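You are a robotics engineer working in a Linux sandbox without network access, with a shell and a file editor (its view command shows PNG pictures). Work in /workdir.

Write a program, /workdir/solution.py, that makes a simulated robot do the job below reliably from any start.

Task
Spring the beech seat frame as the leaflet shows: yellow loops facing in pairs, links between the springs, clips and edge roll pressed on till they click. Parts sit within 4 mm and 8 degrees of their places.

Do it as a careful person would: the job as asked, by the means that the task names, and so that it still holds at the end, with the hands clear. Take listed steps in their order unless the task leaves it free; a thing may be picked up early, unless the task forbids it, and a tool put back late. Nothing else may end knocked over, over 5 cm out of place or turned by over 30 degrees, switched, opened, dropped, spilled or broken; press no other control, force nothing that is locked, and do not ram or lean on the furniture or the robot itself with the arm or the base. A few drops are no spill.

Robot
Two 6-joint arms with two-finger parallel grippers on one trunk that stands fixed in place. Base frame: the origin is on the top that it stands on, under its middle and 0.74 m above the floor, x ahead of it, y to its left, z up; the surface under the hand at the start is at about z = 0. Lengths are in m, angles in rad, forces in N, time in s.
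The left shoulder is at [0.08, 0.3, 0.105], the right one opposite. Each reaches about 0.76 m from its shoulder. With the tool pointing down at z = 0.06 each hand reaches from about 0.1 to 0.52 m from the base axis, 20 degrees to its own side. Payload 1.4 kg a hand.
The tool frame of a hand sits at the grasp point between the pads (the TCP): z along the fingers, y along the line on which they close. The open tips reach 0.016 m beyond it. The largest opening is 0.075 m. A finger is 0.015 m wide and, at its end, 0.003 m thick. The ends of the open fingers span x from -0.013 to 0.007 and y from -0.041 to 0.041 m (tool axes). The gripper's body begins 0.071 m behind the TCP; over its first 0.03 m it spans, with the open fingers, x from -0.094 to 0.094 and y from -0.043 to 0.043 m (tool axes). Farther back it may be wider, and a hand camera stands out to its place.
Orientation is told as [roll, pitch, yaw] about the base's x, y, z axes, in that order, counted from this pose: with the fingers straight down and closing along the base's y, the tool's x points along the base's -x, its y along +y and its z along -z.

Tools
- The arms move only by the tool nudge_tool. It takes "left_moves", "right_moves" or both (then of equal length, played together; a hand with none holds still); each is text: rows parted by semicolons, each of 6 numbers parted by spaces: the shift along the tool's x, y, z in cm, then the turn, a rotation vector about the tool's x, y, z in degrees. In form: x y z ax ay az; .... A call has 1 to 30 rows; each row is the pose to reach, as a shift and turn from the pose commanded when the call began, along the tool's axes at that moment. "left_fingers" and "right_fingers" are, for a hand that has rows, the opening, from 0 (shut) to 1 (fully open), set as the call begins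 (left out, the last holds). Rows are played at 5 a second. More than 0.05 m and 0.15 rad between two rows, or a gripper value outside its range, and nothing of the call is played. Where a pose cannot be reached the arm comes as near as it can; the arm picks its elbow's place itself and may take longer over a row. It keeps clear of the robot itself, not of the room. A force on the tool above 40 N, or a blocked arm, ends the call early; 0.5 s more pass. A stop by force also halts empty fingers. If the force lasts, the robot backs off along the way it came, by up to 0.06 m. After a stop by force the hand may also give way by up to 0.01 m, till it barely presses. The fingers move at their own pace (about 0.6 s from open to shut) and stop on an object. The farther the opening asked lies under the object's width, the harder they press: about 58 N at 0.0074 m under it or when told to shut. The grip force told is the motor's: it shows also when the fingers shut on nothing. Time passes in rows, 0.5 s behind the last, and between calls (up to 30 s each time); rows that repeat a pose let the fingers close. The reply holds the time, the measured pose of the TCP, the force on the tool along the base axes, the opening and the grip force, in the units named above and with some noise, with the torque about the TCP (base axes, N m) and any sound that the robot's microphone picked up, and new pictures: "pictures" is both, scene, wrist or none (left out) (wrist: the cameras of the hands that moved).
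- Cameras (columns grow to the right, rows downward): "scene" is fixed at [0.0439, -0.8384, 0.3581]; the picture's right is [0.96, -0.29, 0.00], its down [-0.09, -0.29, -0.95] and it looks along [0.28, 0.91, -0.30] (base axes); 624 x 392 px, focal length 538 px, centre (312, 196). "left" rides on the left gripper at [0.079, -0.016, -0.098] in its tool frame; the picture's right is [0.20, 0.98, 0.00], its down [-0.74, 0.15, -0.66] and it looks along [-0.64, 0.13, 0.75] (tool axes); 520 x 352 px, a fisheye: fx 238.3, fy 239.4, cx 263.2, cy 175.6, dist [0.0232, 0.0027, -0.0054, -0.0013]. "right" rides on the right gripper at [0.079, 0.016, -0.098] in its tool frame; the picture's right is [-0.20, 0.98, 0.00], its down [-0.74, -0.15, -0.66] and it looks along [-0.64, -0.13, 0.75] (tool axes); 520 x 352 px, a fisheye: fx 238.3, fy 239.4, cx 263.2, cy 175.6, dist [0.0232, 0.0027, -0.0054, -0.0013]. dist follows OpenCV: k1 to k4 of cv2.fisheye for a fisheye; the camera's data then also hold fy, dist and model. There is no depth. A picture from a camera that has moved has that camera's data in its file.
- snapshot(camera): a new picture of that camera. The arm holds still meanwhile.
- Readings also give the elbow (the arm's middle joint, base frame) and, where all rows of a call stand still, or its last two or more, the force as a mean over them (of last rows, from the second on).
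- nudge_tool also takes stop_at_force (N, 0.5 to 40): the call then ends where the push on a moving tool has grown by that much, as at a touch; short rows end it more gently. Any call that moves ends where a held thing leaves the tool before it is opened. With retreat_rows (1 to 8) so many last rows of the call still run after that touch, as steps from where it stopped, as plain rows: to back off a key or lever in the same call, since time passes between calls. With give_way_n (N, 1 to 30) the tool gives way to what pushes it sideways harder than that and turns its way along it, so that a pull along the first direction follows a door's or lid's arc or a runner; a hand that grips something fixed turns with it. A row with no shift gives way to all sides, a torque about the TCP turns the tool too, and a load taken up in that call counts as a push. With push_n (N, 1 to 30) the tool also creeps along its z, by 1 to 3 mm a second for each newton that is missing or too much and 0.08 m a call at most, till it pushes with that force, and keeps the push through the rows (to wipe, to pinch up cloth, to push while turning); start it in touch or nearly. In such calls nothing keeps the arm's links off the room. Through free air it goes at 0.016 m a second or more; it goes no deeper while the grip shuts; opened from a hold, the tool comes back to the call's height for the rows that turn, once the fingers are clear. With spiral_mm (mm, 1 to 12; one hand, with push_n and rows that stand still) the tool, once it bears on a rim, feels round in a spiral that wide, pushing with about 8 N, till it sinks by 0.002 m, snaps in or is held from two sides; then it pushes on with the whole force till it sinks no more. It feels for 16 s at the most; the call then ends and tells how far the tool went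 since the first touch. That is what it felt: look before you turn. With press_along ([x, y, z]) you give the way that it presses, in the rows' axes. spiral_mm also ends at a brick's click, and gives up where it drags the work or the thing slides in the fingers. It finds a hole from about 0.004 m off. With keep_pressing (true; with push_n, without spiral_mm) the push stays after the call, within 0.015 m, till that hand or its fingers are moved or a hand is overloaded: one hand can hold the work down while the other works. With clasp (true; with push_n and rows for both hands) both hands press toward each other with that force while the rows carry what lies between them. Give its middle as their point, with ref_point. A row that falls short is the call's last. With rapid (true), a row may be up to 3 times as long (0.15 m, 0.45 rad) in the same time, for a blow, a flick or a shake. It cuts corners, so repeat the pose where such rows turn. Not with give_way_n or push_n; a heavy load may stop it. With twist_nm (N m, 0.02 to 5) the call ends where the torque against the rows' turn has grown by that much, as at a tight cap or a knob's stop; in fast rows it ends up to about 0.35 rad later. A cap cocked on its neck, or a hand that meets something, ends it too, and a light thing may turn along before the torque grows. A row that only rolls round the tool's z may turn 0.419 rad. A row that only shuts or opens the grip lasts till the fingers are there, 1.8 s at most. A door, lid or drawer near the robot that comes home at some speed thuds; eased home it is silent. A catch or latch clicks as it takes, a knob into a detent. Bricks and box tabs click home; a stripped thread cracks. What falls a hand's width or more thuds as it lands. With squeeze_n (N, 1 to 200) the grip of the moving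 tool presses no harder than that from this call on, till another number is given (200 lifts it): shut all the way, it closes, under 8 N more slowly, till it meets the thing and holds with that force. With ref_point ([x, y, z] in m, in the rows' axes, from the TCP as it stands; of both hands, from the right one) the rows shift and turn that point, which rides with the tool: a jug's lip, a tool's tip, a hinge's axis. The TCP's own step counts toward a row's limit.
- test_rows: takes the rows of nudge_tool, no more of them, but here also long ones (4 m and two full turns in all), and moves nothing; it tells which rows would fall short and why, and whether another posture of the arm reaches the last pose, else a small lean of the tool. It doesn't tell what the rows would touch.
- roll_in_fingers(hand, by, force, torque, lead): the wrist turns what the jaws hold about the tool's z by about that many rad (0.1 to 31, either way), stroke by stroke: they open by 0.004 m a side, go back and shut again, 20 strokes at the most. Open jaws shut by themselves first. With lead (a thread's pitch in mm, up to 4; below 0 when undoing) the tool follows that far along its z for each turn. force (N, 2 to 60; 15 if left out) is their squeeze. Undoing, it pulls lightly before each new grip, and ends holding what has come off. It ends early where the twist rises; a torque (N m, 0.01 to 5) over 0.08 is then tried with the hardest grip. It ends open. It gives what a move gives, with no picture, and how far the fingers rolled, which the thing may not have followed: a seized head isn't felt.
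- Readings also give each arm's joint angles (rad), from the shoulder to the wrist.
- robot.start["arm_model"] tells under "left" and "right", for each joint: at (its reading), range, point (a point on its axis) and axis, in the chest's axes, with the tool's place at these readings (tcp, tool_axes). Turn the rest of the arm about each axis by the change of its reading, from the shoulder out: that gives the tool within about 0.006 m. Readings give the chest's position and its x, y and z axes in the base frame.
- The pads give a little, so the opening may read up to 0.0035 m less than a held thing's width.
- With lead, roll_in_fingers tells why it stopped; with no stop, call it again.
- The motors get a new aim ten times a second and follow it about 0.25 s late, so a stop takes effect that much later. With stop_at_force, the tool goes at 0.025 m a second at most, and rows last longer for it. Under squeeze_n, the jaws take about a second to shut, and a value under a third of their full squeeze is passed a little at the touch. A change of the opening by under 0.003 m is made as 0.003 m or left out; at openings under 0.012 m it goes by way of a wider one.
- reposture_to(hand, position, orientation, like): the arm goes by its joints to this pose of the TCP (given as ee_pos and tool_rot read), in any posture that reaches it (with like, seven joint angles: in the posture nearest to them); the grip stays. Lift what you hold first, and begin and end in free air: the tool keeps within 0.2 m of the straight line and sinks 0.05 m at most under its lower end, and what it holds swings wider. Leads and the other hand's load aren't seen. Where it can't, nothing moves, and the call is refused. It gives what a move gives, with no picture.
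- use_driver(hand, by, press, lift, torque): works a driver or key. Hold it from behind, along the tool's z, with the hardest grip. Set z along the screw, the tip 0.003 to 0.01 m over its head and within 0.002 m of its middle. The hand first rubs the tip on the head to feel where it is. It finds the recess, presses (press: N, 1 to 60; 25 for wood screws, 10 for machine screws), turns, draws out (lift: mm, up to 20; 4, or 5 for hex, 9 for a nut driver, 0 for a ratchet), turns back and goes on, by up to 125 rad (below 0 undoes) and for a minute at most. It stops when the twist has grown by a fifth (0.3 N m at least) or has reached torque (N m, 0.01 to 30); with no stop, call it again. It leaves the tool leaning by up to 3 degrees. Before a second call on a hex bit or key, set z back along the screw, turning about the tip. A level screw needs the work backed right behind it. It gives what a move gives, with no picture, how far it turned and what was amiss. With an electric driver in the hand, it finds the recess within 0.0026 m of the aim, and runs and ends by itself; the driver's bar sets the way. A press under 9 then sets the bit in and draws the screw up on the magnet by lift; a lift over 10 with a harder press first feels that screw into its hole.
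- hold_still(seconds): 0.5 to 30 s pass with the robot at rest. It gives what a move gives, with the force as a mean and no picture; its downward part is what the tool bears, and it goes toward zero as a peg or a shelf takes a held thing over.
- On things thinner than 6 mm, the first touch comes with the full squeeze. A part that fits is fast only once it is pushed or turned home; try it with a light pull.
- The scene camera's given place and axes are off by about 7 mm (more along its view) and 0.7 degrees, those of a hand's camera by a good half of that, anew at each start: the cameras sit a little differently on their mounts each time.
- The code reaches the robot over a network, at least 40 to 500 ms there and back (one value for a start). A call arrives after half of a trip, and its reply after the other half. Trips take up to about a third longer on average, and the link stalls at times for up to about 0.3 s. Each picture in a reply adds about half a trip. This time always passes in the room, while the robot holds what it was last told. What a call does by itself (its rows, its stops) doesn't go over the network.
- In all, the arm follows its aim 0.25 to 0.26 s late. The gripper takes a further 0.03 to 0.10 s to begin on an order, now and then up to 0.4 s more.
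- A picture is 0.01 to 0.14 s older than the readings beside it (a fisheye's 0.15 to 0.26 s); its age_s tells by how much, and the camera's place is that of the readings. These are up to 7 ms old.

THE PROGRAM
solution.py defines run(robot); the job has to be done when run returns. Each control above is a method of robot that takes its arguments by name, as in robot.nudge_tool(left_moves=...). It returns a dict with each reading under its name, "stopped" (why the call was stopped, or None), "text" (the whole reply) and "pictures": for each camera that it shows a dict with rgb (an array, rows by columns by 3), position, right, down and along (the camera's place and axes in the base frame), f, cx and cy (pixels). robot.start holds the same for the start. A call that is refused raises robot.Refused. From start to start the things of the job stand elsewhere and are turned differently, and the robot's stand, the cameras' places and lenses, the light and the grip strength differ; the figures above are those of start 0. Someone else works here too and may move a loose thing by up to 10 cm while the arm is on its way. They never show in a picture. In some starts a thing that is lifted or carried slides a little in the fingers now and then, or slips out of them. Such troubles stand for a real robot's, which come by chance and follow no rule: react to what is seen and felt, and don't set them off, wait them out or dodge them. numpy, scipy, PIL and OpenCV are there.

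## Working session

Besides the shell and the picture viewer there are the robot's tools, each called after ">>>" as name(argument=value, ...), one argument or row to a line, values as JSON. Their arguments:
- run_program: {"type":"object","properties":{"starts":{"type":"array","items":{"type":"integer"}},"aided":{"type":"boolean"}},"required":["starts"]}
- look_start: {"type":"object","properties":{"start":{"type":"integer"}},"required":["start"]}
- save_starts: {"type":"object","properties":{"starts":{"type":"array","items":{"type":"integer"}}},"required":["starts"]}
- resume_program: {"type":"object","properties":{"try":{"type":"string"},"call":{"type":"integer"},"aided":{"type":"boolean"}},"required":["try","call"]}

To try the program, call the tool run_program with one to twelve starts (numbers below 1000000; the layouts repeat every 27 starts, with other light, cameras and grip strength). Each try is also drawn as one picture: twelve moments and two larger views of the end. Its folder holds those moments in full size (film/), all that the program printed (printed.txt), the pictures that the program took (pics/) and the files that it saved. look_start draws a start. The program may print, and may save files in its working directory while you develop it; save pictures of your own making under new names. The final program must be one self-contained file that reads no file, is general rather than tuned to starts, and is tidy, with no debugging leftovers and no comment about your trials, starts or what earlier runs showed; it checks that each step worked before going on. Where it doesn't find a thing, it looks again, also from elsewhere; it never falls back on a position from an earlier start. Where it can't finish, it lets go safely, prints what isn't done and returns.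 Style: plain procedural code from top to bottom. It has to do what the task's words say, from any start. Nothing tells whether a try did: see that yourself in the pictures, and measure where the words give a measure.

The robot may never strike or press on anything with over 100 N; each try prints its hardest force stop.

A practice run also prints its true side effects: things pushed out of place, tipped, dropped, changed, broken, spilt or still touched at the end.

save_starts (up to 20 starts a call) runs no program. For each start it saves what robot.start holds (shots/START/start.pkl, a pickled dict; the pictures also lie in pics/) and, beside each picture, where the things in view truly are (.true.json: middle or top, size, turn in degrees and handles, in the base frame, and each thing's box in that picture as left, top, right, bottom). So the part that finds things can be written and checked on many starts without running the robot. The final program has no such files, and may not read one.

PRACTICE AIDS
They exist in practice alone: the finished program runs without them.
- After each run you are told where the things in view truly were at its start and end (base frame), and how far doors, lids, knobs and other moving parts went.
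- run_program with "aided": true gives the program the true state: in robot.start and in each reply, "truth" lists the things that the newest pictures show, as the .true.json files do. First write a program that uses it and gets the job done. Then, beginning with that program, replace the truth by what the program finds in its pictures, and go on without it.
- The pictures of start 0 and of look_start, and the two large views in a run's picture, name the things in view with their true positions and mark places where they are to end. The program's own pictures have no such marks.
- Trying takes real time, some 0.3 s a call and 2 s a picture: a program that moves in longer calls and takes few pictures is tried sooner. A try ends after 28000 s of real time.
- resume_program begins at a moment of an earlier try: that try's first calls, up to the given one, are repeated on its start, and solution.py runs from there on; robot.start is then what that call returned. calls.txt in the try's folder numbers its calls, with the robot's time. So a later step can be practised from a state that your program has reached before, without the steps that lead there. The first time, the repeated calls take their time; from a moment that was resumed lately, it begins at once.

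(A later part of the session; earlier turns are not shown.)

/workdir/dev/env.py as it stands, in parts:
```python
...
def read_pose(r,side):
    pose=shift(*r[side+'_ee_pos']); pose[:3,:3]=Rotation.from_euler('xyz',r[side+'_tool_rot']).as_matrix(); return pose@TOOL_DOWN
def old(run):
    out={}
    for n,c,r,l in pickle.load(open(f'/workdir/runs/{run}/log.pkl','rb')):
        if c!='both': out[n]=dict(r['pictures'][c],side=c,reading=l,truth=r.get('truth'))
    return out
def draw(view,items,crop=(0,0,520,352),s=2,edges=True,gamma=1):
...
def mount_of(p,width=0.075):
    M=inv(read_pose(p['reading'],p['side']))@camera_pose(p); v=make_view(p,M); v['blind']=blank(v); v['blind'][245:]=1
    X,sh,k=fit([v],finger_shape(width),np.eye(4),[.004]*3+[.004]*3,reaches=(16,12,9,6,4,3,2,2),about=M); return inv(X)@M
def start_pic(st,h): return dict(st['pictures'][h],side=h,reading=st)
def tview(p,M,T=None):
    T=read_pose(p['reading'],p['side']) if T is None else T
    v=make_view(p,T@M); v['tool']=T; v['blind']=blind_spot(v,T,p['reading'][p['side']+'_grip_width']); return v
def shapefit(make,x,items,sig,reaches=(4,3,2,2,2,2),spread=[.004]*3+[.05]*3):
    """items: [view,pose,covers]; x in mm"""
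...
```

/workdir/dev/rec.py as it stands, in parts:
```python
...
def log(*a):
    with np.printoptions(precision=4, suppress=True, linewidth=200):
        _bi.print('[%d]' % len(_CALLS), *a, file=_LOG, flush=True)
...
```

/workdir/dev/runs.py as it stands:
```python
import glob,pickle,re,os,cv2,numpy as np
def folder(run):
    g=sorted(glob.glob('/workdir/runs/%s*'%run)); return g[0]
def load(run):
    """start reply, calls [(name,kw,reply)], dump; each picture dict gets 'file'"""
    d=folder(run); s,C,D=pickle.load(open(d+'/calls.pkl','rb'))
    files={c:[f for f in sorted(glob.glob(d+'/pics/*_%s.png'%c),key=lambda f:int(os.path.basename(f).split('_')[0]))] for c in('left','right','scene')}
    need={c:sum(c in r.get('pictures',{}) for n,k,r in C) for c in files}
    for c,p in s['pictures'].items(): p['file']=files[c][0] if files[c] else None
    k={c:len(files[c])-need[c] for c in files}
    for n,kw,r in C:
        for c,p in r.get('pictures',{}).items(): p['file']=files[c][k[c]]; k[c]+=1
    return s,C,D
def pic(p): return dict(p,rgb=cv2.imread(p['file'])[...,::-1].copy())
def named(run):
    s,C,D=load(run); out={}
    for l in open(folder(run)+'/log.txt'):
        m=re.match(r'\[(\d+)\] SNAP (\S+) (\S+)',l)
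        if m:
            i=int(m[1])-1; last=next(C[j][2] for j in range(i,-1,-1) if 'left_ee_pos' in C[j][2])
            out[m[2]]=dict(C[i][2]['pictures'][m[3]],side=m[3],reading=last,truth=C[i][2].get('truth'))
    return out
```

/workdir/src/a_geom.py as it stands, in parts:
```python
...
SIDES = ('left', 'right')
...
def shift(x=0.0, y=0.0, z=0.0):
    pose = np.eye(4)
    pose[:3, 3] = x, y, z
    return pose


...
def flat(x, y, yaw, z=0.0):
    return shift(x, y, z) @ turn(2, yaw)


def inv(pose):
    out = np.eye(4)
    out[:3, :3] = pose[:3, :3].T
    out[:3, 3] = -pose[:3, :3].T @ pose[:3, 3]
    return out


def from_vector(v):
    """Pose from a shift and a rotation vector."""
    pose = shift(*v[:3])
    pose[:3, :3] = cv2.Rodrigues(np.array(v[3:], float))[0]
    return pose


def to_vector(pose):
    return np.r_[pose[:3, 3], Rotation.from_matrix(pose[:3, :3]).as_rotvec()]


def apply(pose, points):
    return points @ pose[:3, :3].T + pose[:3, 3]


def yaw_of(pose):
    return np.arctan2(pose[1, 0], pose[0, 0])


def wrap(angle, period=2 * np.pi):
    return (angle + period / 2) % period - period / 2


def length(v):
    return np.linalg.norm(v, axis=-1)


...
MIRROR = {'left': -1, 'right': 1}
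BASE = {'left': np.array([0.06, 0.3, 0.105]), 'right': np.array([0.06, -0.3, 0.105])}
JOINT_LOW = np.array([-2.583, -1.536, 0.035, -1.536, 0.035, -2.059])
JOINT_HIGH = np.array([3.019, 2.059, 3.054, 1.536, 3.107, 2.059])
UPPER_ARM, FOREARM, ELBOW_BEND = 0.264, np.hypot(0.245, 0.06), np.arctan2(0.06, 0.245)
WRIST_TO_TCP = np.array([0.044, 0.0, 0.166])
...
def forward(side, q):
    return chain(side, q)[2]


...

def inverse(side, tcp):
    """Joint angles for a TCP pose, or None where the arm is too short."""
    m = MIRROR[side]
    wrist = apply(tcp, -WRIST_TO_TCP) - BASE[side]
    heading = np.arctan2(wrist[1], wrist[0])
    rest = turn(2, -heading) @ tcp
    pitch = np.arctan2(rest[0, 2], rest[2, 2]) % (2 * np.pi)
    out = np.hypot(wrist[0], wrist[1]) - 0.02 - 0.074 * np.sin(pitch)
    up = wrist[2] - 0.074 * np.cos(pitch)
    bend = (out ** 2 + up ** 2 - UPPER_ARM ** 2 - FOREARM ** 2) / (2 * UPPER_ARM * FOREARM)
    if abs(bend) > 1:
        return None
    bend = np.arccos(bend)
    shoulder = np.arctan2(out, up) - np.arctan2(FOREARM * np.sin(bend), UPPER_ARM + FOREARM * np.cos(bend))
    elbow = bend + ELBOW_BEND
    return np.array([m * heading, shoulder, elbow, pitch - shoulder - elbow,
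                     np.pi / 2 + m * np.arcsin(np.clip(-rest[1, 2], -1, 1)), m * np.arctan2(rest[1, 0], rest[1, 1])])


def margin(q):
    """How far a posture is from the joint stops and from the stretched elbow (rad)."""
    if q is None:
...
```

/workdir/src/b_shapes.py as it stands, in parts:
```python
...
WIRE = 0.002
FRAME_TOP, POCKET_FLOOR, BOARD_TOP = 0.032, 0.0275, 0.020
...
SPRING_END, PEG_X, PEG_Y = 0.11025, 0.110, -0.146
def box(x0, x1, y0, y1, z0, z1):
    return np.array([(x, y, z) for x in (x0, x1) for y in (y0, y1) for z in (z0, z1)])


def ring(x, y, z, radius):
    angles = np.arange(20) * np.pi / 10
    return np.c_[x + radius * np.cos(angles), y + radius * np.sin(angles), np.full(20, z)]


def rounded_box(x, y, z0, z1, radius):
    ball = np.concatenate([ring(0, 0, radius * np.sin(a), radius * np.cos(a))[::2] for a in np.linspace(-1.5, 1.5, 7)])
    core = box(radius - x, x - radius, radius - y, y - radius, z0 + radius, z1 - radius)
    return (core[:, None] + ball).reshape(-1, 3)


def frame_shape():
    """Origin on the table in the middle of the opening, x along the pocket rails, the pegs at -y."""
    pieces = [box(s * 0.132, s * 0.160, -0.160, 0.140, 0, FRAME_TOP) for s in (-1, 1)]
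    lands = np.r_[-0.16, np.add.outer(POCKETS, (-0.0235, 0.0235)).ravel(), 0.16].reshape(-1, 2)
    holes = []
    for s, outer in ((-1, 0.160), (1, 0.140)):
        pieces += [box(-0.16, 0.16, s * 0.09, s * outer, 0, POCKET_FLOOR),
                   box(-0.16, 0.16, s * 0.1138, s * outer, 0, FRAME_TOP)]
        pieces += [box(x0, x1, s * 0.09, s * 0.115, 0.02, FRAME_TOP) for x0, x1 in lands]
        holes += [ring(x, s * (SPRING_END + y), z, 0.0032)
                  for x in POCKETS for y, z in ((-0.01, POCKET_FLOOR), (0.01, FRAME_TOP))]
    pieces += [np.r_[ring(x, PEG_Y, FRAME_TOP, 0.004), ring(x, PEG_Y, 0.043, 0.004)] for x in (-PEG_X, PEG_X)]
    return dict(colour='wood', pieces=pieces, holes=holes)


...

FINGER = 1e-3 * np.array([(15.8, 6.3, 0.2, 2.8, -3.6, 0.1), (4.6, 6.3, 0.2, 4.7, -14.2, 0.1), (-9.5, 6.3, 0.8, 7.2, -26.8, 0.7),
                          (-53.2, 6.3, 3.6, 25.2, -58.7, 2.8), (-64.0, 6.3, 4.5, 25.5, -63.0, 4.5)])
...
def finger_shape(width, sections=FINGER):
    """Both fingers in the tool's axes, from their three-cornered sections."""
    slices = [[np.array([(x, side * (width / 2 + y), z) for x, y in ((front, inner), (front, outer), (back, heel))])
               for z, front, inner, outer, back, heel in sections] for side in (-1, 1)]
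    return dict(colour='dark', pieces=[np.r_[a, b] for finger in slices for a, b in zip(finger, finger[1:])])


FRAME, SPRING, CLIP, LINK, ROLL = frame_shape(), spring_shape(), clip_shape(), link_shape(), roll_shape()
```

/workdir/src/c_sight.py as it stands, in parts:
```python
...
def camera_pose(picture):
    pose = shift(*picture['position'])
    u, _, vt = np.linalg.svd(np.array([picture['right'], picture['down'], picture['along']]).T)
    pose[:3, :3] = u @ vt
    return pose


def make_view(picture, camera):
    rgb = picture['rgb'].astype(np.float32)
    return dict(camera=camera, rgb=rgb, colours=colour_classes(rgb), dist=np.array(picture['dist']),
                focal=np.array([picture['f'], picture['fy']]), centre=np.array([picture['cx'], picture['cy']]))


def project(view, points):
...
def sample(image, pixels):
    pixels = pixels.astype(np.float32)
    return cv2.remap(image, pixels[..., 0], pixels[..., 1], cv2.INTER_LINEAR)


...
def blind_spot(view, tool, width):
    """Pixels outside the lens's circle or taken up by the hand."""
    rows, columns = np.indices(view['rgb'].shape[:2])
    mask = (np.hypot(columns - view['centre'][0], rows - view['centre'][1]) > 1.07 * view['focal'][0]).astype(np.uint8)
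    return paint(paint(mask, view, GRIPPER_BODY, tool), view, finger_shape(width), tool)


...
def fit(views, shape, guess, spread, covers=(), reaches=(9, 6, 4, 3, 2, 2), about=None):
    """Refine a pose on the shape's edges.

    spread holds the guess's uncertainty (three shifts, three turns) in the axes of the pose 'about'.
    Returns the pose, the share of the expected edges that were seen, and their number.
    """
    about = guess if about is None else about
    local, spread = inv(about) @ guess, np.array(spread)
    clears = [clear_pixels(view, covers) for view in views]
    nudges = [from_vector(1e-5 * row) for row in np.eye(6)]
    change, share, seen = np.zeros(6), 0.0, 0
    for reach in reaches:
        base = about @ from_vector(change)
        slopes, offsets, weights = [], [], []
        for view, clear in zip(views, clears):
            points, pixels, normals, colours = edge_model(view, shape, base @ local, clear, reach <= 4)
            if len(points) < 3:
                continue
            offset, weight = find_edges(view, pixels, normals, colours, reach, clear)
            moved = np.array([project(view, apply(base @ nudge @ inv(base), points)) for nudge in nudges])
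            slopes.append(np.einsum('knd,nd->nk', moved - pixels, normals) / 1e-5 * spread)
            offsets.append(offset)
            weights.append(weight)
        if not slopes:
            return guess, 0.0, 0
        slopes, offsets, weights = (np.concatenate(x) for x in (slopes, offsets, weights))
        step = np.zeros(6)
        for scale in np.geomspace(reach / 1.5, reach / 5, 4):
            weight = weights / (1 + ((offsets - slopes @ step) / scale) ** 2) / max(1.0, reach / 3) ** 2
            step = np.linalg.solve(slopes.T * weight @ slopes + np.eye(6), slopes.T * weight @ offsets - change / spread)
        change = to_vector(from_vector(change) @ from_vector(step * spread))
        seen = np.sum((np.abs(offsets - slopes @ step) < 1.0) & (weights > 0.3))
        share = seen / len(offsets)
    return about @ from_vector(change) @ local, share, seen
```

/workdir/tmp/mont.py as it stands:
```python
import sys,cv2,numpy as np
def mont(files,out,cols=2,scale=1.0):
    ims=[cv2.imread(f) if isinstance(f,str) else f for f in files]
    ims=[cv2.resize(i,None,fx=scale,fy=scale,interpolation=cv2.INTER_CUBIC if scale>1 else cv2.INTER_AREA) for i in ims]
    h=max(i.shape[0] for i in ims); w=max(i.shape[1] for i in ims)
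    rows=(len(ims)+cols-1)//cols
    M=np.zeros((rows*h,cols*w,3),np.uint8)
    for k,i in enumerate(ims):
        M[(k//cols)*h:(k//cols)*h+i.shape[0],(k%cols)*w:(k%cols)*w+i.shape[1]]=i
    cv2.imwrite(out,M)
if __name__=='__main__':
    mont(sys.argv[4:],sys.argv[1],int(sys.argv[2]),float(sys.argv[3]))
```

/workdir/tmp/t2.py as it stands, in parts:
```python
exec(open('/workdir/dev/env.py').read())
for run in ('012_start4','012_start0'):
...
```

```bash
cd /workdir; python3 - <<'E'
s=open('src/b_shapes.py').read()
a=s.index('def frame_shape'); b=s.index('FINGER = ')
s=s[:a]+'''def border(x, y, z, count=24, middle=0.0):
    """Points round a rectangle of half sizes x and y."""
    corners = np.array([(-x, -y), (x, -y), (x, y), (-x, y), (-x, -y)]) + (0, middle)
    arc = np.r_[0, np.cumsum(length(np.diff(corners, axis=0)))]
    stops = (np.arange(count) + 0.5) * arc[-1] / count
    return np.c_[np.interp(stops, arc, corners[:, 0]), np.interp(stops, arc, corners[:, 1]), np.full(count, z)]


# A shape is made of convex 'pieces' or of a bent 'line'. Its 'marks' tell which colour shows where,
# 'key' is the point by whose colour it is first noticed, and 'period' the turn after which it looks the same.

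def frame_shape():
    """Origin on the table in the middle of the opening, x along the pocket rails, the pegs at -y."""
    pieces = [box(s * 0.132, s * 0.160, -0.160, 0.140, 0, FRAME_TOP) for s in (-1, 1)]
    lands = np.r_[-0.16, np.add.outer(POCKETS, (-0.0235, 0.0235)).ravel(), 0.16].reshape(-1, 2)
    holes = []
    for s, outer in ((-1, 0.160), (1, 0.140)):
        pieces += [box(-0.16, 0.16, s * 0.09, s * outer, 0, POCKET_FLOOR),
                   box(-0.16, 0.16, s * 0.1138, s * outer, 0, FRAME_TOP)]
        pieces += [box(x0, x1, s * 0.09, s * 0.115, 0.02, FRAME_TOP) for x0, x1 in lands]
        holes += [ring(x, s * (SPRING_END + y), z, 0.0032)
                  for x in POCKETS for y, z in ((-0.01, POCKET_FLOOR), (0.01, FRAME_TOP))]
    pieces += [np.r_[ring(x, PEG_Y, FRAME_TOP, 0.004), ring(x, PEG_Y, 0.043, 0.004)] for x in (-PEG_X, PEG_X)]
    marks = dict(wood=np.r_[border(0.152, 0.142, FRAME_TOP, 32, -0.01), border(0.14, 0.098, 0.03, 32)],
                 table=np.r_[border(0.18, 0.17, 0.016, 32, -0.01), border(0.112, 0.07, 0.016)])
    return dict(name='frame', colour='wood', pieces=pieces, holes=holes, marks=marks, period=2 * np.pi,
                key=('wood', (0, 0, FRAME_TOP)), area=0.006, scatter=0.07)


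def board_shape():
    """The board that holds the clips: origin on the table under its middle, y along it."""
    marks = dict(wood=np.r_[border(0.046, 0.088, BOARD_TOP), border(0.002, 0.08, BOARD_TOP, 8)],
                 table=border(0.064, 0.109, 0.01))
    return dict(name='board', colour='wood', pieces=[box(-0.05, 0.05, -0.095, 0.095, 0, BOARD_TOP)], marks=marks,
                period=np.pi, key=('wood', (0, 0, BOARD_TOP)), area=0.003, scatter=0.03)


def spring_shape():
    """Origin under its middle, y along it, the yellow loop at +x."""
    pitch, radius, arm = 0.0245, 0.01225, 0.0074
    angles = np.linspace(-np.pi / 2, np.pi / 2, 14)
    line = [(-0.018, -SPRING_END)]
    for loop in range(-4, 5):
        side = 1 - 2 * (loop % 2)
        line += [(side * (arm + radius * np.cos(a)), loop * pitch + radius * np.sin(a)) for a in angles]
    line = np.array(line + [(-0.018, SPRING_END)])
    arc = np.r_[0, np.cumsum(length(np.diff(line, axis=0)))]
    x, y = (np.interp(np.linspace(0, arc[-1], 200), arc, column) for column in line.T)
    line = np.c_[x, y, np.interp(np.abs(y), (0.03675, 0.06125, 0.08575), (0.0187, 0.0116, WIRE))]
    marks = dict(wire=line[::3], yellow=line[96:104], table=line[::11] * (-1, 1, 1) * (0.4, 1, 1))
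    return dict(name='spring', colour='wire', line=line, marks=marks, period=2 * np.pi,
                key=('yellow', (0.016, 0, 0.0187)), area=0.00003, scatter=0.002)


def clip_shape():
    """Origin in the middle of its body's underside, x along it."""
    pins = [np.r_[ring(x, 0, 0.001, 0.0027), ring(x, 0, -0.011, 0.0027), ring(x, 0, -0.014, 0.0012)] for x in (-0.01, 0.01)]
    return dict(name='clip', colour='white', pieces=[rounded_box(0.016, 0.008, 0, 0.012, 0.0015)] + pins, period=np.pi)


def link_shape():
    """Origin under its middle, x along it."""
    feet = [np.r_[ring(x, 0, 0.01, 0.008), ring(x, 0, 0.003, 0.008), ring(x, 0, 0, 0.006)] for x in (-0.0226, 0.0226)]
    marks = dict(red=border(0.028, 0.005, 0.017, 16), table=border(0.042, 0.02, 0.01))
    return dict(name='link', colour='red', pieces=[rounded_box(0.032, 0.009, 0.0088, 0.019, 0.002)] + feet, marks=marks,
                period=np.pi, key=('red', (0, 0, 0.015)), area=0.0004, scatter=0.008)


def roll_shape():
    """Origin in the middle of its underside, x along it."""
    profile = [(y, 0) for y in (-0.013, 0.013)] + [(0.013 * np.cos(a), 0.012 + 0.013 * np.sin(a)) for a in np.linspace(0, np.pi, 13)]
    marks = dict(blue=np.r_[border(0.148, 0.006, 0.015), [(-0.15, 0, 0.015), (0.15, 0, 0.015)] * 3],
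                 table=np.r_[border(0.17, 0.027, 0.012), [(-0.168, 0, 0.012), (0.168, 0, 0.012)] * 3])
    return dict(name='edge roll', colour='blue', pieces=[np.array([(x, y, z) for x in (-0.155, 0.155) for y, z in profile])],
                marks=marks, period=np.pi, key=('blue', (0, 0, 0.015)), area=0.0015, scatter=0.04)


'''+s[b:]
s=s.replace("FRAME, SPRING, CLIP, LINK, ROLL = frame_shape(), spring_shape(), clip_shape(), link_shape(), roll_shape()","FRAME, BOARD, SPRING = frame_shape(), board_shape(), spring_shape()\nCLIP, LINK, ROLL = clip_shape(), link_shape(), roll_shape()")
open('src/b_shapes.py','w').write(s)
s=open('src/c_sight.py').read()
s=s.replace("""    Returns the pose, the share of the expected edges that were seen, and their number.
""","""    Returns the pose, the share of the expected edges that were seen, their number, and the covariance in those axes.
""")
s=s.replace("return guess, 0.0, 0\n","return dict(pose=guess, share=0.0, seen=0, covariance=np.diag(spread ** 2))\n")
s=s.replace("""            step = np.linalg.solve(slopes.T * weight @ slopes + np.eye(6), slopes.T * weight @ offsets - change / spread)
""","""            information = slopes.T * weight @ slopes + np.eye(6)
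            step = np.linalg.solve(information, slopes.T * weight @ offsets - change / spread)
""")
s=s.replace("""        seen = np.sum((np.abs(offsets - slopes @ step) < 1.0) & (weights > 0.3))
        share = seen / len(offsets)
    return about @ from_vector(change) @ local, share, seen""","""    seen = np.sum((np.abs(offsets - slopes @ step) < 1.0) & (weights > 0.3))
    return dict(pose=about @ from_vector(change) @ local, share=seen / len(offsets), seen=seen,
                covariance=np.linalg.inv(information) * np.outer(spread, spread))""")
s=s.replace("change, share, seen = np.zeros(6), 0.0, 0","change = np.zeros(6)")
s+='''

# ---------------------------------------------------------------- searching

CELL, MAP_CORNER = 0.003, np.array([-0.1, -0.81])
MAP_POINTS = MAP_CORNER + CELL * np.stack(np.meshgrid(np.arange(300), np.arange(540)), axis=-1)
RANDOM = np.random.default_rng(0)


def evidence(view, colour):
    """1 where a colour shows, -1 where another does, 0 where the picture tells nothing."""
    return (2 * view['colours'][colour] - 1) * (1 - view['blind']).astype(np.float32)


def overhead(view, colour, height):
    """The evidence for a colour on a level plane, as a map."""
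    return sample(evidence(view, colour), project(view, np.dstack([MAP_POINTS, np.full(MAP_POINTS.shape[:2], height)])))


def spots(view, shape):
    """Middles of the patches that have a shape's key colour."""
    colour, key = shape['key']
    _, _, stats, middles = cv2.connectedComponentsWithStats((overhead(view, colour, key[2]) > 0).astype(np.uint8))
    return MAP_CORNER + CELL * middles[1:][stats[1:, cv2.CC_STAT_AREA] * CELL ** 2 > shape['area']]


def best_match(view, shape, spot):
    """The level pose near a spot that agrees best with a shape's marks, and its score up to 1."""
    images = {colour: cv2.GaussianBlur(evidence(view, colour), (0, 0), 0.7) for colour in shape['marks']}
    key, scatter = np.array(shape['key'][1]) * (1, 1, 0), np.array([shape['scatter'], shape['scatter'], 0.2])
    tries = np.c_[spot + scatter[:2] * RANDOM.normal(size=(1500, 2)), RANDOM.uniform(-np.pi, np.pi, 1500)]
    for shrink in (0.5, 0.25, 0.12, 0.06, 0.03):
        heading, scores = np.exp(1j * tries[:, 2:]), 0
        for colour, marks in shape['marks'].items():
            places = (marks - key)[:, :2] @ (1, 1j) * heading + tries[:, :1] + 1j * tries[:, 1:2]
            points = np.dstack([places.real, places.imag, np.broadcast_to(marks[:, 2], places.shape)])
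            scores = scores + sample(images[colour], project(view, points)).mean(1) / len(images)
        best = tries[np.argsort(-scores)[:25]]
        tries = np.r_[best, np.repeat(best, 20, axis=0) + shrink * scatter * RANDOM.normal(size=(500, 3))]
    return flat(*best[0]) @ shift(*-key), scores.max()
'''
open('src/c_sight.py','w').write(s)
s=open('dev/env.py').read()
s=s.replace("X,sh,k=fit([v],finger_shape(width),np.eye(4),[.004]*3+[.004]*3,reaches=(16,12,9,6,4,3,2,2),about=M); return inv(X)@M","X=fit([v],finger_shape(width),np.eye(4),[.004]*3+[.004]*3,reaches=(16,12,9,6,4,3,2,2),about=M)['pose']; return inv(X)@M")
open('dev/env.py','w').write(s)
E
cat > tmp/t3.py <<'E'
exec(open('/workdir/dev/env.py').read())
run=sys.argv[1]; L=pickle.load(open(f'/workdir/runs/{run}/log.pkl','rb')); st=L[0][2]; N=old(run)
M={h:mount_of(start_pic(st,h)) for h in SIDES}
ims=[]
for n in [h+'_survey%d'%i for h in 'lr' for i in range(5)]:
    v=tview(N[n],M[N[n]['side']]); it=[]; out=[]; t=time.time()
    for S in (FRAME,BOARD,SPRING,LINK,ROLL):
        for sp in spots(v,S):
            X,sc=best_match(v,S,sp)
            if sc>0.15:
                f=fit([v],S,X,[.01,.01,.01,.04,.04,.05],reaches=(12,9,6,4,3,2,2) if S in(FRAME,BOARD) else (5,3,2,2))
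                out.append('%s %.2f/%.2f/%d'%(S['name'][:2],sc,f['share'],f['seen'])); it.append((S,f['pose']))
    print(n,'%.1fs'%(time.time()-t),'  '.join(out)); ims.append(draw(v,it,s=1.2,crop=(20,0,500,260)))
mont(ims[1:],'tmp/m.png',3,1)
E
python3 tmp/t3.py 012_start4
```

```text
l_survey0 0.1s 
l_survey1 0.3s fr 0.37/0.93/250  bo 0.46/0.49/52  sp 0.70/0.60/209  sp 0.86/0.82/329  sp 0.54/0.57/228  sp 0.86/0.85/342
l_survey2 0.3s fr 0.32/0.44/193  fr 0.84/0.95/651  bo 0.43/1.00/27  bo 0.41/0.56/55  li 0.48/0.88/7  li 0.67/0.82/18  ed 0.80/1.00/102
l_survey3 0.4s fr 0.66/0.88/618  bo 0.38/0.41/32  bo 0.41/0.58/52  sp 0.63/0.92/206  sp 0.67/0.90/279  sp 0.58/0.82/259  li 0.40/0.54/7  li 0.28/0.00/0  li 0.69/0.94/15  ed 0.53/0.99/73  ed 0.53/0.97/72
l_survey4 0.4s fr 0.24/0.50/122  fr 0.33/0.89/259  bo 0.48/0.40/38  sp 0.86/0.94/374  sp 0.80/0.94/372  sp 0.79/0.82/291  sp 0.62/0.82/209
r_survey0 0.1s bo 0.49/0.78/40  ed 0.18/0.67/4
r_survey1 0.2s bo 0.74/0.77/78  bo 0.33/0.89/24  li 0.97/0.98/43  li 0.86/0.86/31  li 0.97/0.79/30  li 0.68/0.80/24  ed 0.48/1.00/48
r_survey2 0.4s fr 0.23/0.22/150  fr 0.61/0.88/458  bo 0.86/0.90/103  bo 0.52/0.60/61  sp 0.32/0.17/55  li 1.00/0.98/43  li 0.59/0.79/15  ed 0.65/0.68/64
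r_survey3 0.4s fr 0.15/0.69/127  fr 0.45/0.83/383  bo 0.59/1.00/88  bo 0.29/0.29/19  sp 0.34/0.24/88  sp 0.57/0.38/150  li 0.71/1.00/41  li 0.68/0.97/30  li 0.73/1.00/40  li 0.64/0.88/21  ed 0.96/0.97/148
r_survey4 0.2s bo 0.44/0.69/65  li 0.81/0.96/44  li 0.69/1.00/35  li 0.77/0.95/42  li 0.65/0.92/24  ed 0.38/1.00/40
```

View /workdir/tmp/m.png

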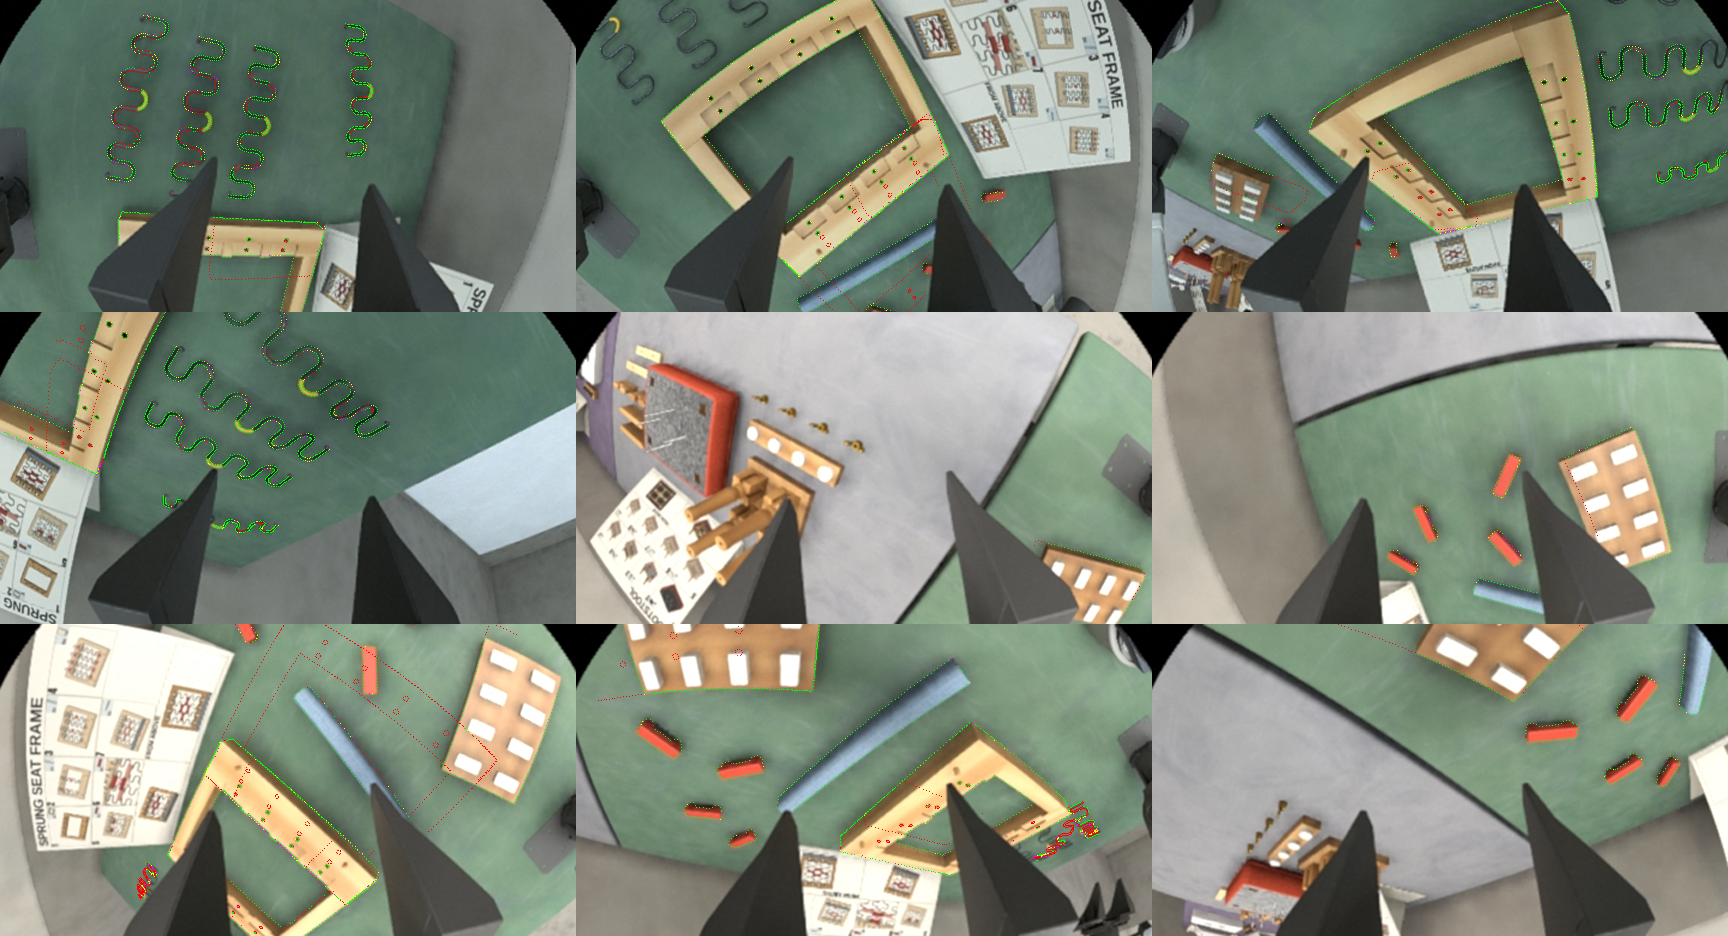

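```bash
cd /workdir; cat > src/d_calib.py <<'E'


# ---------------------------------------------------------------- where the hands truly are

# One Kalman filter holds, for each arm, six joint offsets and the error of its base, and then the frame's x, y and yaw.
ARM_ERRORS = {'left': slice(0, 12), 'right': slice(12, 24)}
ARM_SPREAD = [0.04] * 6 + [0.012] * 3 + [0.02] * 3
BELIEF = dict(mean=np.zeros(27), covariance=np.diag(np.square(ARM_SPREAD * 2 + [1.0] * 3)))
ARMS = {side: dict(held=None) for side in SIDES}


def base_error(side, mean):
    return shift(*BASE[side]) @ from_vector(mean[ARM_ERRORS[side]][6:]) @ shift(*-BASE[side])


def true_tool(side, q, mean=None):
    """Pose of the TCP at these joint readings."""
    mean = BELIEF['mean'] if mean is None else mean
    return base_error(side, mean) @ forward(side, q + mean[ARM_ERRORS[side]][:6])


def joints_for(side, tools):
    """Joint readings at which the TCP truly has these poses."""
    return inverse(side, inv(base_error(side, BELIEF['mean'])) @ tools) - BELIEF['mean'][ARM_ERRORS[side]][:6]


def frame_pose():
    return flat(*BELIEF['mean'][24:])


def doubt_frame(metres, radians):
    BELIEF['covariance'][24:, 24:] += np.diag(np.square([metres, metres, radians]))


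def aim(view):
    """Give a view its camera's pose by the present belief."""
    view['tool'] = true_tool(view['side'], view['q'])
    view['camera'] = view['tool'] @ ARMS[view['side']]['mount']
    return view


def learn(view, found):
    """Update the belief from a fit of the frame about the camera; False where it doesn't agree."""
    side, seen = view['side'], inv(view['camera']) @ found['pose']
    noise = found['covariance'] + np.diag(np.square([0.0005] * 3 + [0.002] * 3))
    prior, covariance = BELIEF['mean'], BELIEF['covariance']
    mean = prior
    for _ in range(3):
        misses = np.array([to_vector(seen @ inv(flat(*m[24:])) @ true_tool(side, view['q'], m) @ ARMS[side]['mount'])
                           for m in np.r_[[mean], mean + 1e-5 * np.eye(27)]])
        slopes = (misses[1:] - misses[0]).T / 1e-5
        surprise, weights = slopes @ (mean - prior) - misses[0], np.linalg.inv(slopes @ covariance @ slopes.T + noise)
        gain = covariance @ slopes.T @ weights
        mean = prior + gain @ surprise
    log('learn', side, 'chi %.1f' % (surprise @ weights @ surprise), 'share %.2f' % found['share'], found['seen'])  # dev
    if surprise @ weights @ surprise > 45:
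        return False
    BELIEF.update(mean=mean, covariance=covariance - gain @ slopes @ covariance)
    return True
E
python3 - <<'E'
s=open('/workdir/src/a_geom.py').read()
a=s.index('def inverse')
s=s[:a]+'''def inverse(side, tcp):
    """Joint angles for one TCP pose or a stack of them; the elbow comes out straight where the arm is too short."""
    m = MIRROR[side]
    x, y, z = np.moveaxis(tcp[..., :3, 3] - tcp[..., :3, :3] @ WRIST_TO_TCP - BASE[side], -1, 0)
    heading = np.arctan2(y, x)
    cos, sin = np.cos(heading)[..., None], np.sin(heading)[..., None]
    radial, across = cos * tcp[..., 0, :3] + sin * tcp[..., 1, :3], cos * tcp[..., 1, :3] - sin * tcp[..., 0, :3]
    pitch = np.arctan2(radial[..., 2], tcp[..., 2, 2]) % (2 * np.pi)
    out, up = np.hypot(x, y) - 0.02 - 0.074 * np.sin(pitch), z - 0.074 * np.cos(pitch)
    bend = np.arccos(np.clip((out ** 2 + up ** 2 - UPPER_ARM ** 2 - FOREARM ** 2) / (2 * UPPER_ARM * FOREARM), -1, 1))
    shoulder = np.arctan2(out, up) - np.arctan2(FOREARM * np.sin(bend), UPPER_ARM + FOREARM * np.cos(bend))
    elbow = bend + ELBOW_BEND
    return np.stack([m * heading, shoulder, elbow, pitch - shoulder - elbow,
                     np.pi / 2 - m * np.arcsin(np.clip(across[..., 2], -1, 1)),
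                     m * np.arctan2(across[..., 0], across[..., 1])], axis=-1)


def margin(q):
    """How far postures are from the joint stops and from the stretched elbow (rad)."""
    return np.minimum(np.minimum(q - JOINT_LOW, JOINT_HIGH - q).min(-1), q[..., 2] - ELBOW_BEND - 0.2)
'''
open('/workdir/src/a_geom.py','w').write(s)
s=open('/workdir/dev/env.py').read()
s+='''
def log(*a): print(*a)
def setup(st):
    for h in SIDES:
        p=start_pic(st,h); p=p if 'rgb' in p else runs.pic(p)
        ARMS[h]['nominal']=inv(read_pose(st,h))@camera_pose(p); ARMS[h]['mount']=mount_of(p)
def cview(p):
    h=p['side']; v=make_view(p,None); v.update(side=h,q=inverse(h,camera_pose(p)@inv(ARMS[h]['nominal']))); aim(v)
    v['blind']=blind_spot(v,v['tool'],p['reading'][h+'_grip_width']); return v
'''
open('/workdir/dev/env.py','w').write(s)
E
cat > tmp/t4.py <<'E'
exec(open('/workdir/dev/env.py').read())
def log(*a): pass
q=np.array([.3,.5,1.3,1.2,1.3,.4]); assert all(np.allclose(inverse(h,forward(h,q)),q) for h in SIDES)
run=sys.argv[1]; L=pickle.load(open(f'/workdir/runs/{run}/log.pkl','rb')); st=L[0][2]; N=old(run); setup(st)
V={n:cview(p) for n,p in N.items() if 'fing' not in n}
def ff(v,X): return fit([v],FRAME,X,[.012]*3+[.04]*3,reaches=(12,9,6,4,3,2,2),about=v['camera'])
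def hunt(v):
    out=[]
    for sp in spots(v,FRAME):
        X,sc=best_match(v,FRAME,sp)
        if sc>0.2: out+=[ff(v,X),ff(v,X@flat(0,-0.02,np.pi))]
    return sorted(out,key=lambda f:-f['seen']*f['share']**2)
S=[n for n in V if 'survey' in n]; H={n:hunt(V[n]) for n in S}
for n in S: print(n,['%.2f/%d/%.0f'%(f['share'],f['seen'],np.degrees(yaw_of(f['pose']))) for f in H[n]])
S.sort(key=lambda n:-(H[n][0]['seen']*H[n][0]['share']**2 if H[n] else 0))
X=H[S[0]][0]['pose']; BELIEF['mean'][24:]=X[0,3],X[1,3],yaw_of(X)
for n in S+[n for n in V if n not in S]:
    v=aim(V[n]); f=ff(v,frame_pose()); how=''
    if f['share']<0.75:
        c=[g for g in hunt(v) if abs(wrap(yaw_of(g['pose'])-BELIEF['mean'][26]))<0.7]
        if c and c[0]['share']>f['share']: f=c[0]; how='hunt'
    if f['share']>0.75 and f['seen']>150:
        e=to_vector(inv(v['tool'])@frame_pose()@inv(f['pose'])@v['tool'])*1e3; ok=learn(v,f)
        if not ok: doubt_frame(.1,.5); ok='jump' if learn(v,f) else 'REJECT'
        print(n,'%.2f/%d'%(f['share'],f['seen']),how,ok,e.round(1))
    elif 'frame' in n: print(n,'bad',f['share'],f['seen'])
print(BELIEF['mean']*1e3, st['truth'][0]['centre'],st['truth'][0]['yaw'],apply(frame_pose(),np.array([0,-.01,0]))*1e3,np.degrees(BELIEF['mean'][26]))
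pickle.dump((BELIEF,ARMS),open(f'tmp/{run}.cal','wb'))
E
python3 tmp/t4.py 012_start4; python3 tmp/t4.py 012_start2
```

```text
l_survey0 []
l_survey1 ['0.91/247/-1', '0.71/192/178']
l_survey2 ['0.95/647/-2', '0.65/449/178', '0.42/182/178', '0.29/128/-2']
l_survey3 ['0.89/625/-1', '0.64/448/179']
l_survey4 ['0.90/258/-1', '0.59/165/179']
r_survey0 []
r_survey1 []
r_survey2 ['0.88/461/-3', '0.66/345/177', '0.27/184/177', '0.17/119/-3']
r_survey3 ['0.84/387/-3', '0.67/310/177', '0.55/268/-95', '0.53/254/85']
r_survey4 []
l_survey2 0.95/650  True [-12.8  11.6   0.7  34.4  36.   29.1]
l_survey3 0.88/621  True [-1.6  0.   1.9 -4.2 -8.6  8.3]
r_survey2 0.87/458  True [ -6.8   6.4   0.5 -30.8  -7.  -18.4]
r_survey3 0.84/389  True [ -3.5  -2.5   1.8   5.9 -14.   -6.6]
l_survey4 0.89/258  True [ 1.5  0.   5.7 15.4 14.2 -4.7]
l_survey1 0.92/248  True [  1.5   0.6   2.3   7.9 -10.1  -3.6]
l_frame0 0.99/704  True [-0.3  1.2  1.7  5.8 -0.4 -1.8]
l_frame1 0.98/452  True [-0.8 -1.3  0.6 -2.4 -5.5  4.5]
l_frame2 0.99/491  True [ 0.2  0.6  0.5  2.5 -7.1  3.4]
l_frame3 0.98/659  True [ 1.1 -0.  -0.3  1.9 -1.8 -3.3]
l_frame4 0.94/569  True [-0.1 -0.7 -0.   0.7 -6.6  3.2]
l_frame5 1.00/482  True [ 0.2  0.3 -0.3  3.6 -5.9  2.7]
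l_frame6 0.99/504  True [ 0.6  0.9  0.6  3.9 -1.5 -2.5]
l_frame7 0.94/538  True [-0.3 -0.4  0.9 -3.6 -3.8  2. ]
l_frame8 0.98/472  True [-1.5 -1.5  0.8  7.1  2.7  2.8]
l_frame9 0.98/452  True [-0.  -0.3  0.2 -3.7 -3.1  1.4]
l_lash0 0.94/462  True [ 0.3 -0.5  0.3 -0.9 -1.8  1.3]
l_lash1 0.87/423  True [-0.   0.9 -0.6 -0.1 -2.6 -4.6]
l_lash2 0.93/450  True [ 0.1 -0.3 -0.6 -1.  -2.8  2.6]
l_lash3 0.95/464  True [ 0.4  0.8  0.1  0.3  0.  -6. ]
l_spring0 0.88/210  True [-0.9 -0.8  0.6  4.9  0.8  1.6]
r_frame0 0.93/588  True [  1.3   3.1  -0.1  11.8 -13.9  -6.5]
r_frame1 0.93/696  True [-1.9  0.6 -1.3 -1.  -4.3  0.9]
r_frame2 0.97/456  True [ 1.4  1.2  0.8  5.4  1.  -4.4]
r_frame3 0.94/739  True [-0.3  1.4  0.3 -9.6  0.2  3.8]
r_lash0 0.94/612  True [ 0.6  1.2 -0.   1.9 -1.  -3.5]
r_lash1 0.95/620  True [-0.1 -1.1 -0.5 -0.2 -3.8  1.9]
r_lash2 0.94/615  True [ 0.2  1.2 -0.4  1.6 -3.3 -4.2]
r_lash3 0.94/610  True [ 0.2 -0.9  0.2 -0.6  0.8  2.8]
[  3.73  17.21  -4.05  29.87  18.9  -30.64   0.41  -1.15  -2.84   2.64 -19.89  -1.94  -9.81 -12.59 -15.68  36.32 -17.57 -12.18  -0.41   1.15  -4.67 -23.88   1.77   0.24 388.55 135.15 -49.16] [0.393, 0.124, 0.022] -3.0 [388.06 125.17   0.  ] -2.8169046481739466
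l_survey0 []
l_survey1 ['0.83/112/-90', '0.73/94/90']
l_survey2 ['0.92/577/-89', '0.67/415/91']
l_survey3 ['0.89/598/-88', '0.61/411/92', '0.09/59/-107', '0.09/58/73']
l_survey4 ['0.91/125/-88', '0.79/110/92']
r_survey0 []
r_survey1 []
r_survey2 ['0.89/470/-90', '0.69/367/90', '0.26/117/91', '0.25/114/-89']
r_survey3 ['0.88/527/-90', '0.63/371/90']
r_survey4 []
l_survey2 0.93/583  True [-8.  15.4  9.3 56.3 12.7 29.1]
l_survey3 0.88/595  True [ -3.6  -2.6   1.6  -4.8 -17.    9.4]
r_survey3 0.88/527 hunt True [-39.3   1.7  11.9  14.  -46.5  31.6]
r_survey2 0.89/473  True [  1.    2.6   2.4 -13.1  -7.9  -0.2]
l_frame0 0.98/438 hunt jump [16.7 43.2  8.2  9.7 -2.  11.2]
l_frame1 1.00/488  True [-0.3 -3.2  1.1 -1.6  0.7  7.3]
l_frame2 0.80/403  True [-2.5  0.1  0.1  4.1 -4.3 -0.3]
l_frame3 1.00/425  True [-1.8 -1.  -0.7  4.3 -2.3  3.5]
l_frame4 0.89/602  True [ 3.4 -0.6  0.2 -1.3  1.4 -5.7]
l_frame5 0.99/579  True [ -0.1  -0.3  -0.2   2.8 -10.4   3.5]
l_frame6 1.00/496  True [ 0.7  1.9 -0.6 -0.2 -0.1 -4. ]
l_frame7 0.99/647  True [-0.9 -0.3  0.5 -0.5 -9.   3.7]
l_lash0 0.99/395  True [ 0.5 -1.1 -0.3 -0.3 -1.5  0.9]
l_lash1 0.99/415  True [ 0.   0.7 -0.9  1.5 -3.3 -4.2]
l_lash2 0.99/409  True [ 0.  -1.1 -0.9 -0.5 -2.8  2.3]
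l_lash3 0.99/404  True [ 0.3  0.7  0.1  2.  -0.8 -5.3]
l_spring0 0.88/234  True [ 0.3 -1.3 -0.2  1.1 -4.1  2.5]
r_frame0 0.99/390 hunt jump [ 43.7 -16.1 -16.2   3.3   9.2 -10.5]
r_frame1 0.94/368  True [ 0.9  1.1  1.6 -7.1 -2.8 -0.9]
r_frame2 0.95/577  True [ -2.3  -0.1   1.8  16.3 -17.2  -1.2]
r_frame3 0.98/492  True [-0.2 -0.4 -1.1 -3.  -4.1  1.8]
r_frame4 0.96/671  True [ 2.5 -1.  -0.3  2.5 -4.7 -6.4]
r_frame5 1.00/552  True [ 0.6  0.1 -0.6 -0.2 -4.6  0.3]
r_lash0 1.00/458  True [-0.4  1.8 -0.4  0.6 -1.4 -5. ]
r_lash1 0.99/480  True [-0.8  0.  -0.7 -3.  -4.3  1.1]
r_lash2 1.00/481  True [-0.2  1.3 -0.5 -0.2 -3.5 -4.9]
r_lash3 1.00/461  True [-0.4 -0.2 -0.1 -0.7 -0.1  1.9]
r_clip0 0.85/251  True [-0.3  0.7 -0.8  3.5 -7.4  1.9]
[  -27.91    18.58    -7.72    43.12   -10.92   -41.72   -20.7     -9.91    -3.31     4.29   -18.06     5.95    19.75    28.97   -12.96   -38.47   -16.07     5.93    20.71     9.91    -1.15    -0.96
   -25.59    -8.99   345.03    50.08 -1549.09] [0.357, 0.053, 0.022] -91.0 [335.04  49.87   0.  ] -88.75643675537138
```

```bash
cd /workdir; python3 - <<'E'
s=open('/workdir/src/d_calib.py').read()
s=s.replace("six joint offsets and the error of its base, and then the frame's x, y and yaw.","six joint offsets and the errors of its base and its tool,\n# and then the frame's x, y and yaw.")
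s=s.replace("{'left': slice(0, 12), 'right': slice(12, 24)}","{'left': slice(0, 18), 'right': slice(18, 36)}")
s=s.replace("ARM_SPREAD = [0.04] * 6 + [0.012] * 3 + [0.02] * 3","ARM_SPREAD = [0.04] * 6 + [0.012] * 3 + [0.02] * 3 + [0.001] * 3 + [0.005] * 3")
s=s.replace("np.zeros(27)","np.zeros(39)").replace("np.eye(27)","np.eye(39)").replace("[24:, 24:]","[-3:, -3:]").replace("[24:]","[-3:]")
a=s.index("def base_error"); b=s.index("def frame_pose")
s=s[:a]+'''def arm_errors(side, mean):
    errors = mean[ARM_ERRORS[side]]
    return errors[:6], shift(*BASE[side]) @ from_vector(errors[6:12]) @ shift(*-BASE[side]), from_vector(errors[12:])


def true_tool(side, q, mean=None):
    """Pose of the TCP at these joint readings."""
    offsets, base, tool = arm_errors(side, BELIEF['mean'] if mean is None else mean)
    return base @ forward(side, q + offsets) @ tool


def joints_for(side, tools):
    """Joint readings at which the TCP truly has these poses."""
    offsets, base, tool = arm_errors(side, BELIEF['mean'])
    return inverse(side, inv(base) @ tools @ inv(tool)) - offsets


'''+s[b:]
open('/workdir/src/d_calib.py','w').write(s)
s=open('/workdir/tmp/t4.py').read()
s=s.replace("[24:]","[-3:]").replace("[26]","[-1]").replace("for n in S: print(n,[","if 0: print(n,[")
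s=s.replace("for n in S+[n for n in V if n not in S]:","E=[]\nfor n in V:")
s=s.replace("print(n,'%.2f/%d'%(f['share'],f['seen']),how,ok,e.round(1))","E.append(e) if 'survey' not in n and not n.endswith('frame0') else print(n,'%.2f/%d'%(f['share'],f['seen']),how,ok,e.round(1))")
s=s.replace("print(BELIEF['mean']*1e3,","print('rms',np.sqrt(np.mean(np.square(E),0)),'tool',BELIEF['mean'][12:18]*1e3,BELIEF['mean'][30:36]*1e3,")
open('/workdir/tmp/t4.py','w').write(s)
E
for s in 4 2 0 11 3; do python3 tmp/t4.py 012_start$s | grep -v survey; done
```

```text
l_frame0 0.99/704  True [ 0.3  1.7  2.   2.3 -0.2 -2.2]
r_frame0 0.93/586  True [-1.  -0.1  1.6  4.6 -2.   1.5]
rms [0.77 0.88 0.46 2.46 2.29 3.31] tool [ 0.16 -0.01 -0.58  2.97 -4.6   0.5 ] [-1.18  0.05 -0.84 -1.79 -7.56 -0.28] [0.393, 0.124, 0.022] -3.0 [386.98 126.87   0.  ] -2.5046917586090447
l_frame0 0.98/438 hunt jump [20.2 46.2  7.9  8.3 -2.5  9.8]
r_frame0 0.99/390  True [-2.   0.4 -1.2  4.6  7.2  6.1]
rms [1.3  0.99 0.5  2.68 3.18 3.7 ] tool [ 0.19 -0.26 -0.5   4.23 -5.62  0.81] [-0.12  0.49 -0.47  1.75 -7.44 -0.52] [0.357, 0.053, 0.022] -91.0 [308.28  44.     0.  ] -87.44081574111966
l_frame0 0.92/666  True [ 0.8 -0.3  0.6  0.4 -2.2 -4.5]
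r_frame0 0.90/653  True [ 11.9  17.7   1.6 -59.2 -41.5  50.3]
rms [1.17 1.05 0.88 3.14 4.26 3.38] tool [-0.27 -0.5  -1.15  4.65 -0.21  1.26] [-0.02  0.79 -0.56  0.92 -7.46 -0.51] [0.32, 0.131, 0.022] 102.0 [331.14 128.21   0.  ] 101.12508351571239
l_frame0 0.97/721  True [ 4.2 -2.   3.7  0.7  4.7 -8.4]
r_frame0 0.97/642  True [ -7.5  -2.2  -4.1   7.7 -14.4   2.6]
rms [0.82 1.2  0.67 3.47 3.67 3.29] tool [-0.28 -0.03 -1.14  0.38 -6.69 -0.41] [-1.28  1.02 -1.78 -2.43 -2.72 -2.56] [0.32, 0.029, 0.022] 82.0 [330.02  32.1    0.  ] 83.31432360056637Traceback (most recent call last):
  File "/workdir/tmp/t4.py", line 4, in <module>
    run=sys.argv[1]; L=pickle.load(open(f'/workdir/runs/{run}/log.pkl','rb')); st=L[0][2]; N=old(run); setup(st)
                                   ~~~~^^^^^^^^^^^^^^^^^^^^^^^^^^^^^^^^^^^^^
FileNotFoundError: [Errno 2] No such file or directory: '/workdir/runs/012_start3/log.pkl'
```

```bash
cd /workdir
cat > tmp/s3.py <<'E'
exec(open('/workdir/dev/env.py').read())
def mk(x): return dict(colour='wood',pieces=[box(-x[0],x[0],-x[1],x[1],0,x[2])])
def body(x): return dict(colour='white',pieces=[rounded_box(x[0],x[1],0,x[2],x[3])])
B=[];C=[];R=[];S=[]
slots=[shift(i*.028,j*.046,.02) for i in(-1,1) for j in(-1.5,-.5,.5,1.5)]
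cb=body(np.array([16,8,12,1.5])*1e-3)
for run in ('012_start4','012_start2','012_start11'):
    b,a=pickle.load(open(f'tmp/{run}.cal','rb')); BELIEF.update(b); ARMS.update(a); N=old(run)
    for n,p in N.items():
        if not any(k in n for k in('survey','clip','link','spring')): continue
        v=cview(p)
        for sh,L,mn in ((BOARD,B,.62),(ROLL,R,.6),(SPRING,S,.7)):
            for sp in spots(v,sh):
                X,sc=best_match(v,sh,sp)
                if sc<mn: continue
                cov=[(cb,X@s) for s in slots] if sh is BOARD else ()
                f=fit([v],sh,X,[.004,.004,.001,.005,.005,.03],reaches=(6,4,3,2,2),covers=cov)
                if f['share']>.5: L.append([v,f['pose'],cov])
print(len(B),len(R),len(S))
x=shapefit(mk,[50,95,20],B,[5,5,1],spread=[.004,.004,.0002,.001,.001,.03])
for v,X,c in B:
    if v['camera'][2,3]<0.25:
        o=[]
        for s in slots:
            f=fit([v],cb,X@s,[.002,.002,.0005,.01,.01,.05],reaches=(4,3,2,2))
            if f['share']>.7 and f['seen']>30: C.append([v,f['pose'],()]); o.append(to_vector(inv(X)@f['pose'])[:3]*1e3)
        print(np.array(o).round(1).tolist())
y=shapefit(body,[16,8,12,1.5],C,[1,1,1,1],spread=[.002,.002,.0002,.001,.001,.03])
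def roll(x):
    l,w,h,c=x; pr=[(y,0) for y in(-w,w)]+[(w*np.cos(a),c+(h-c)*np.sin(a)) for a in np.linspace(0,np.pi,13)]
    return dict(colour='blue',pieces=[np.array([(xx,y,z) for xx in(-l,l) for y,z in pr])])
z=shapefit(roll,[155,13,25,12],R,[2,2,2,4],spread=[.004,.004,.0002,.001,.001,.03])
S.sort(key=lambda it:length(it[0]['camera'][:3,3]-it[1][:3,3])); B.sort(key=lambda it:length(it[0]['camera'][:3,3]-it[1][:3,3])); R.sort(key=lambda it:length(it[0]['camera'][:3,3]-it[1][:3,3]))
mont([draw(v,[(mk(x*1e-3),X,c)]+[(body(y*1e-3),X@s) for s in slots],s=1.5,crop=(60,0,460,230)) for v,X,c in B[:3]]+[draw(v,[(roll(z*1e-3),X)],s=1.5,crop=(60,0,460,230)) for v,X,c in R[:3]]+[draw(v,[(SPRING,X)],s=1.5,crop=(60,0,460,230)) for v,X,c in S[:3]],'tmp/m.png',3,1)
E
python3 tmp/s3.py
```

```text
5 22 32
fit [54.21 91.45 19.82] +- [0.22 0.59 0.85] res 0.11163545399904562Traceback (most recent call last):
  File "/workdir/tmp/s3.py", line 28, in <module>
    y=shapefit(body,[16,8,12,1.5],C,[1,1,1,1],spread=[.002,.002,.0002,.001,.001,.03])
  File "<string>", line 52, in shapefit
ValueError: need at least one array to concatenate
```

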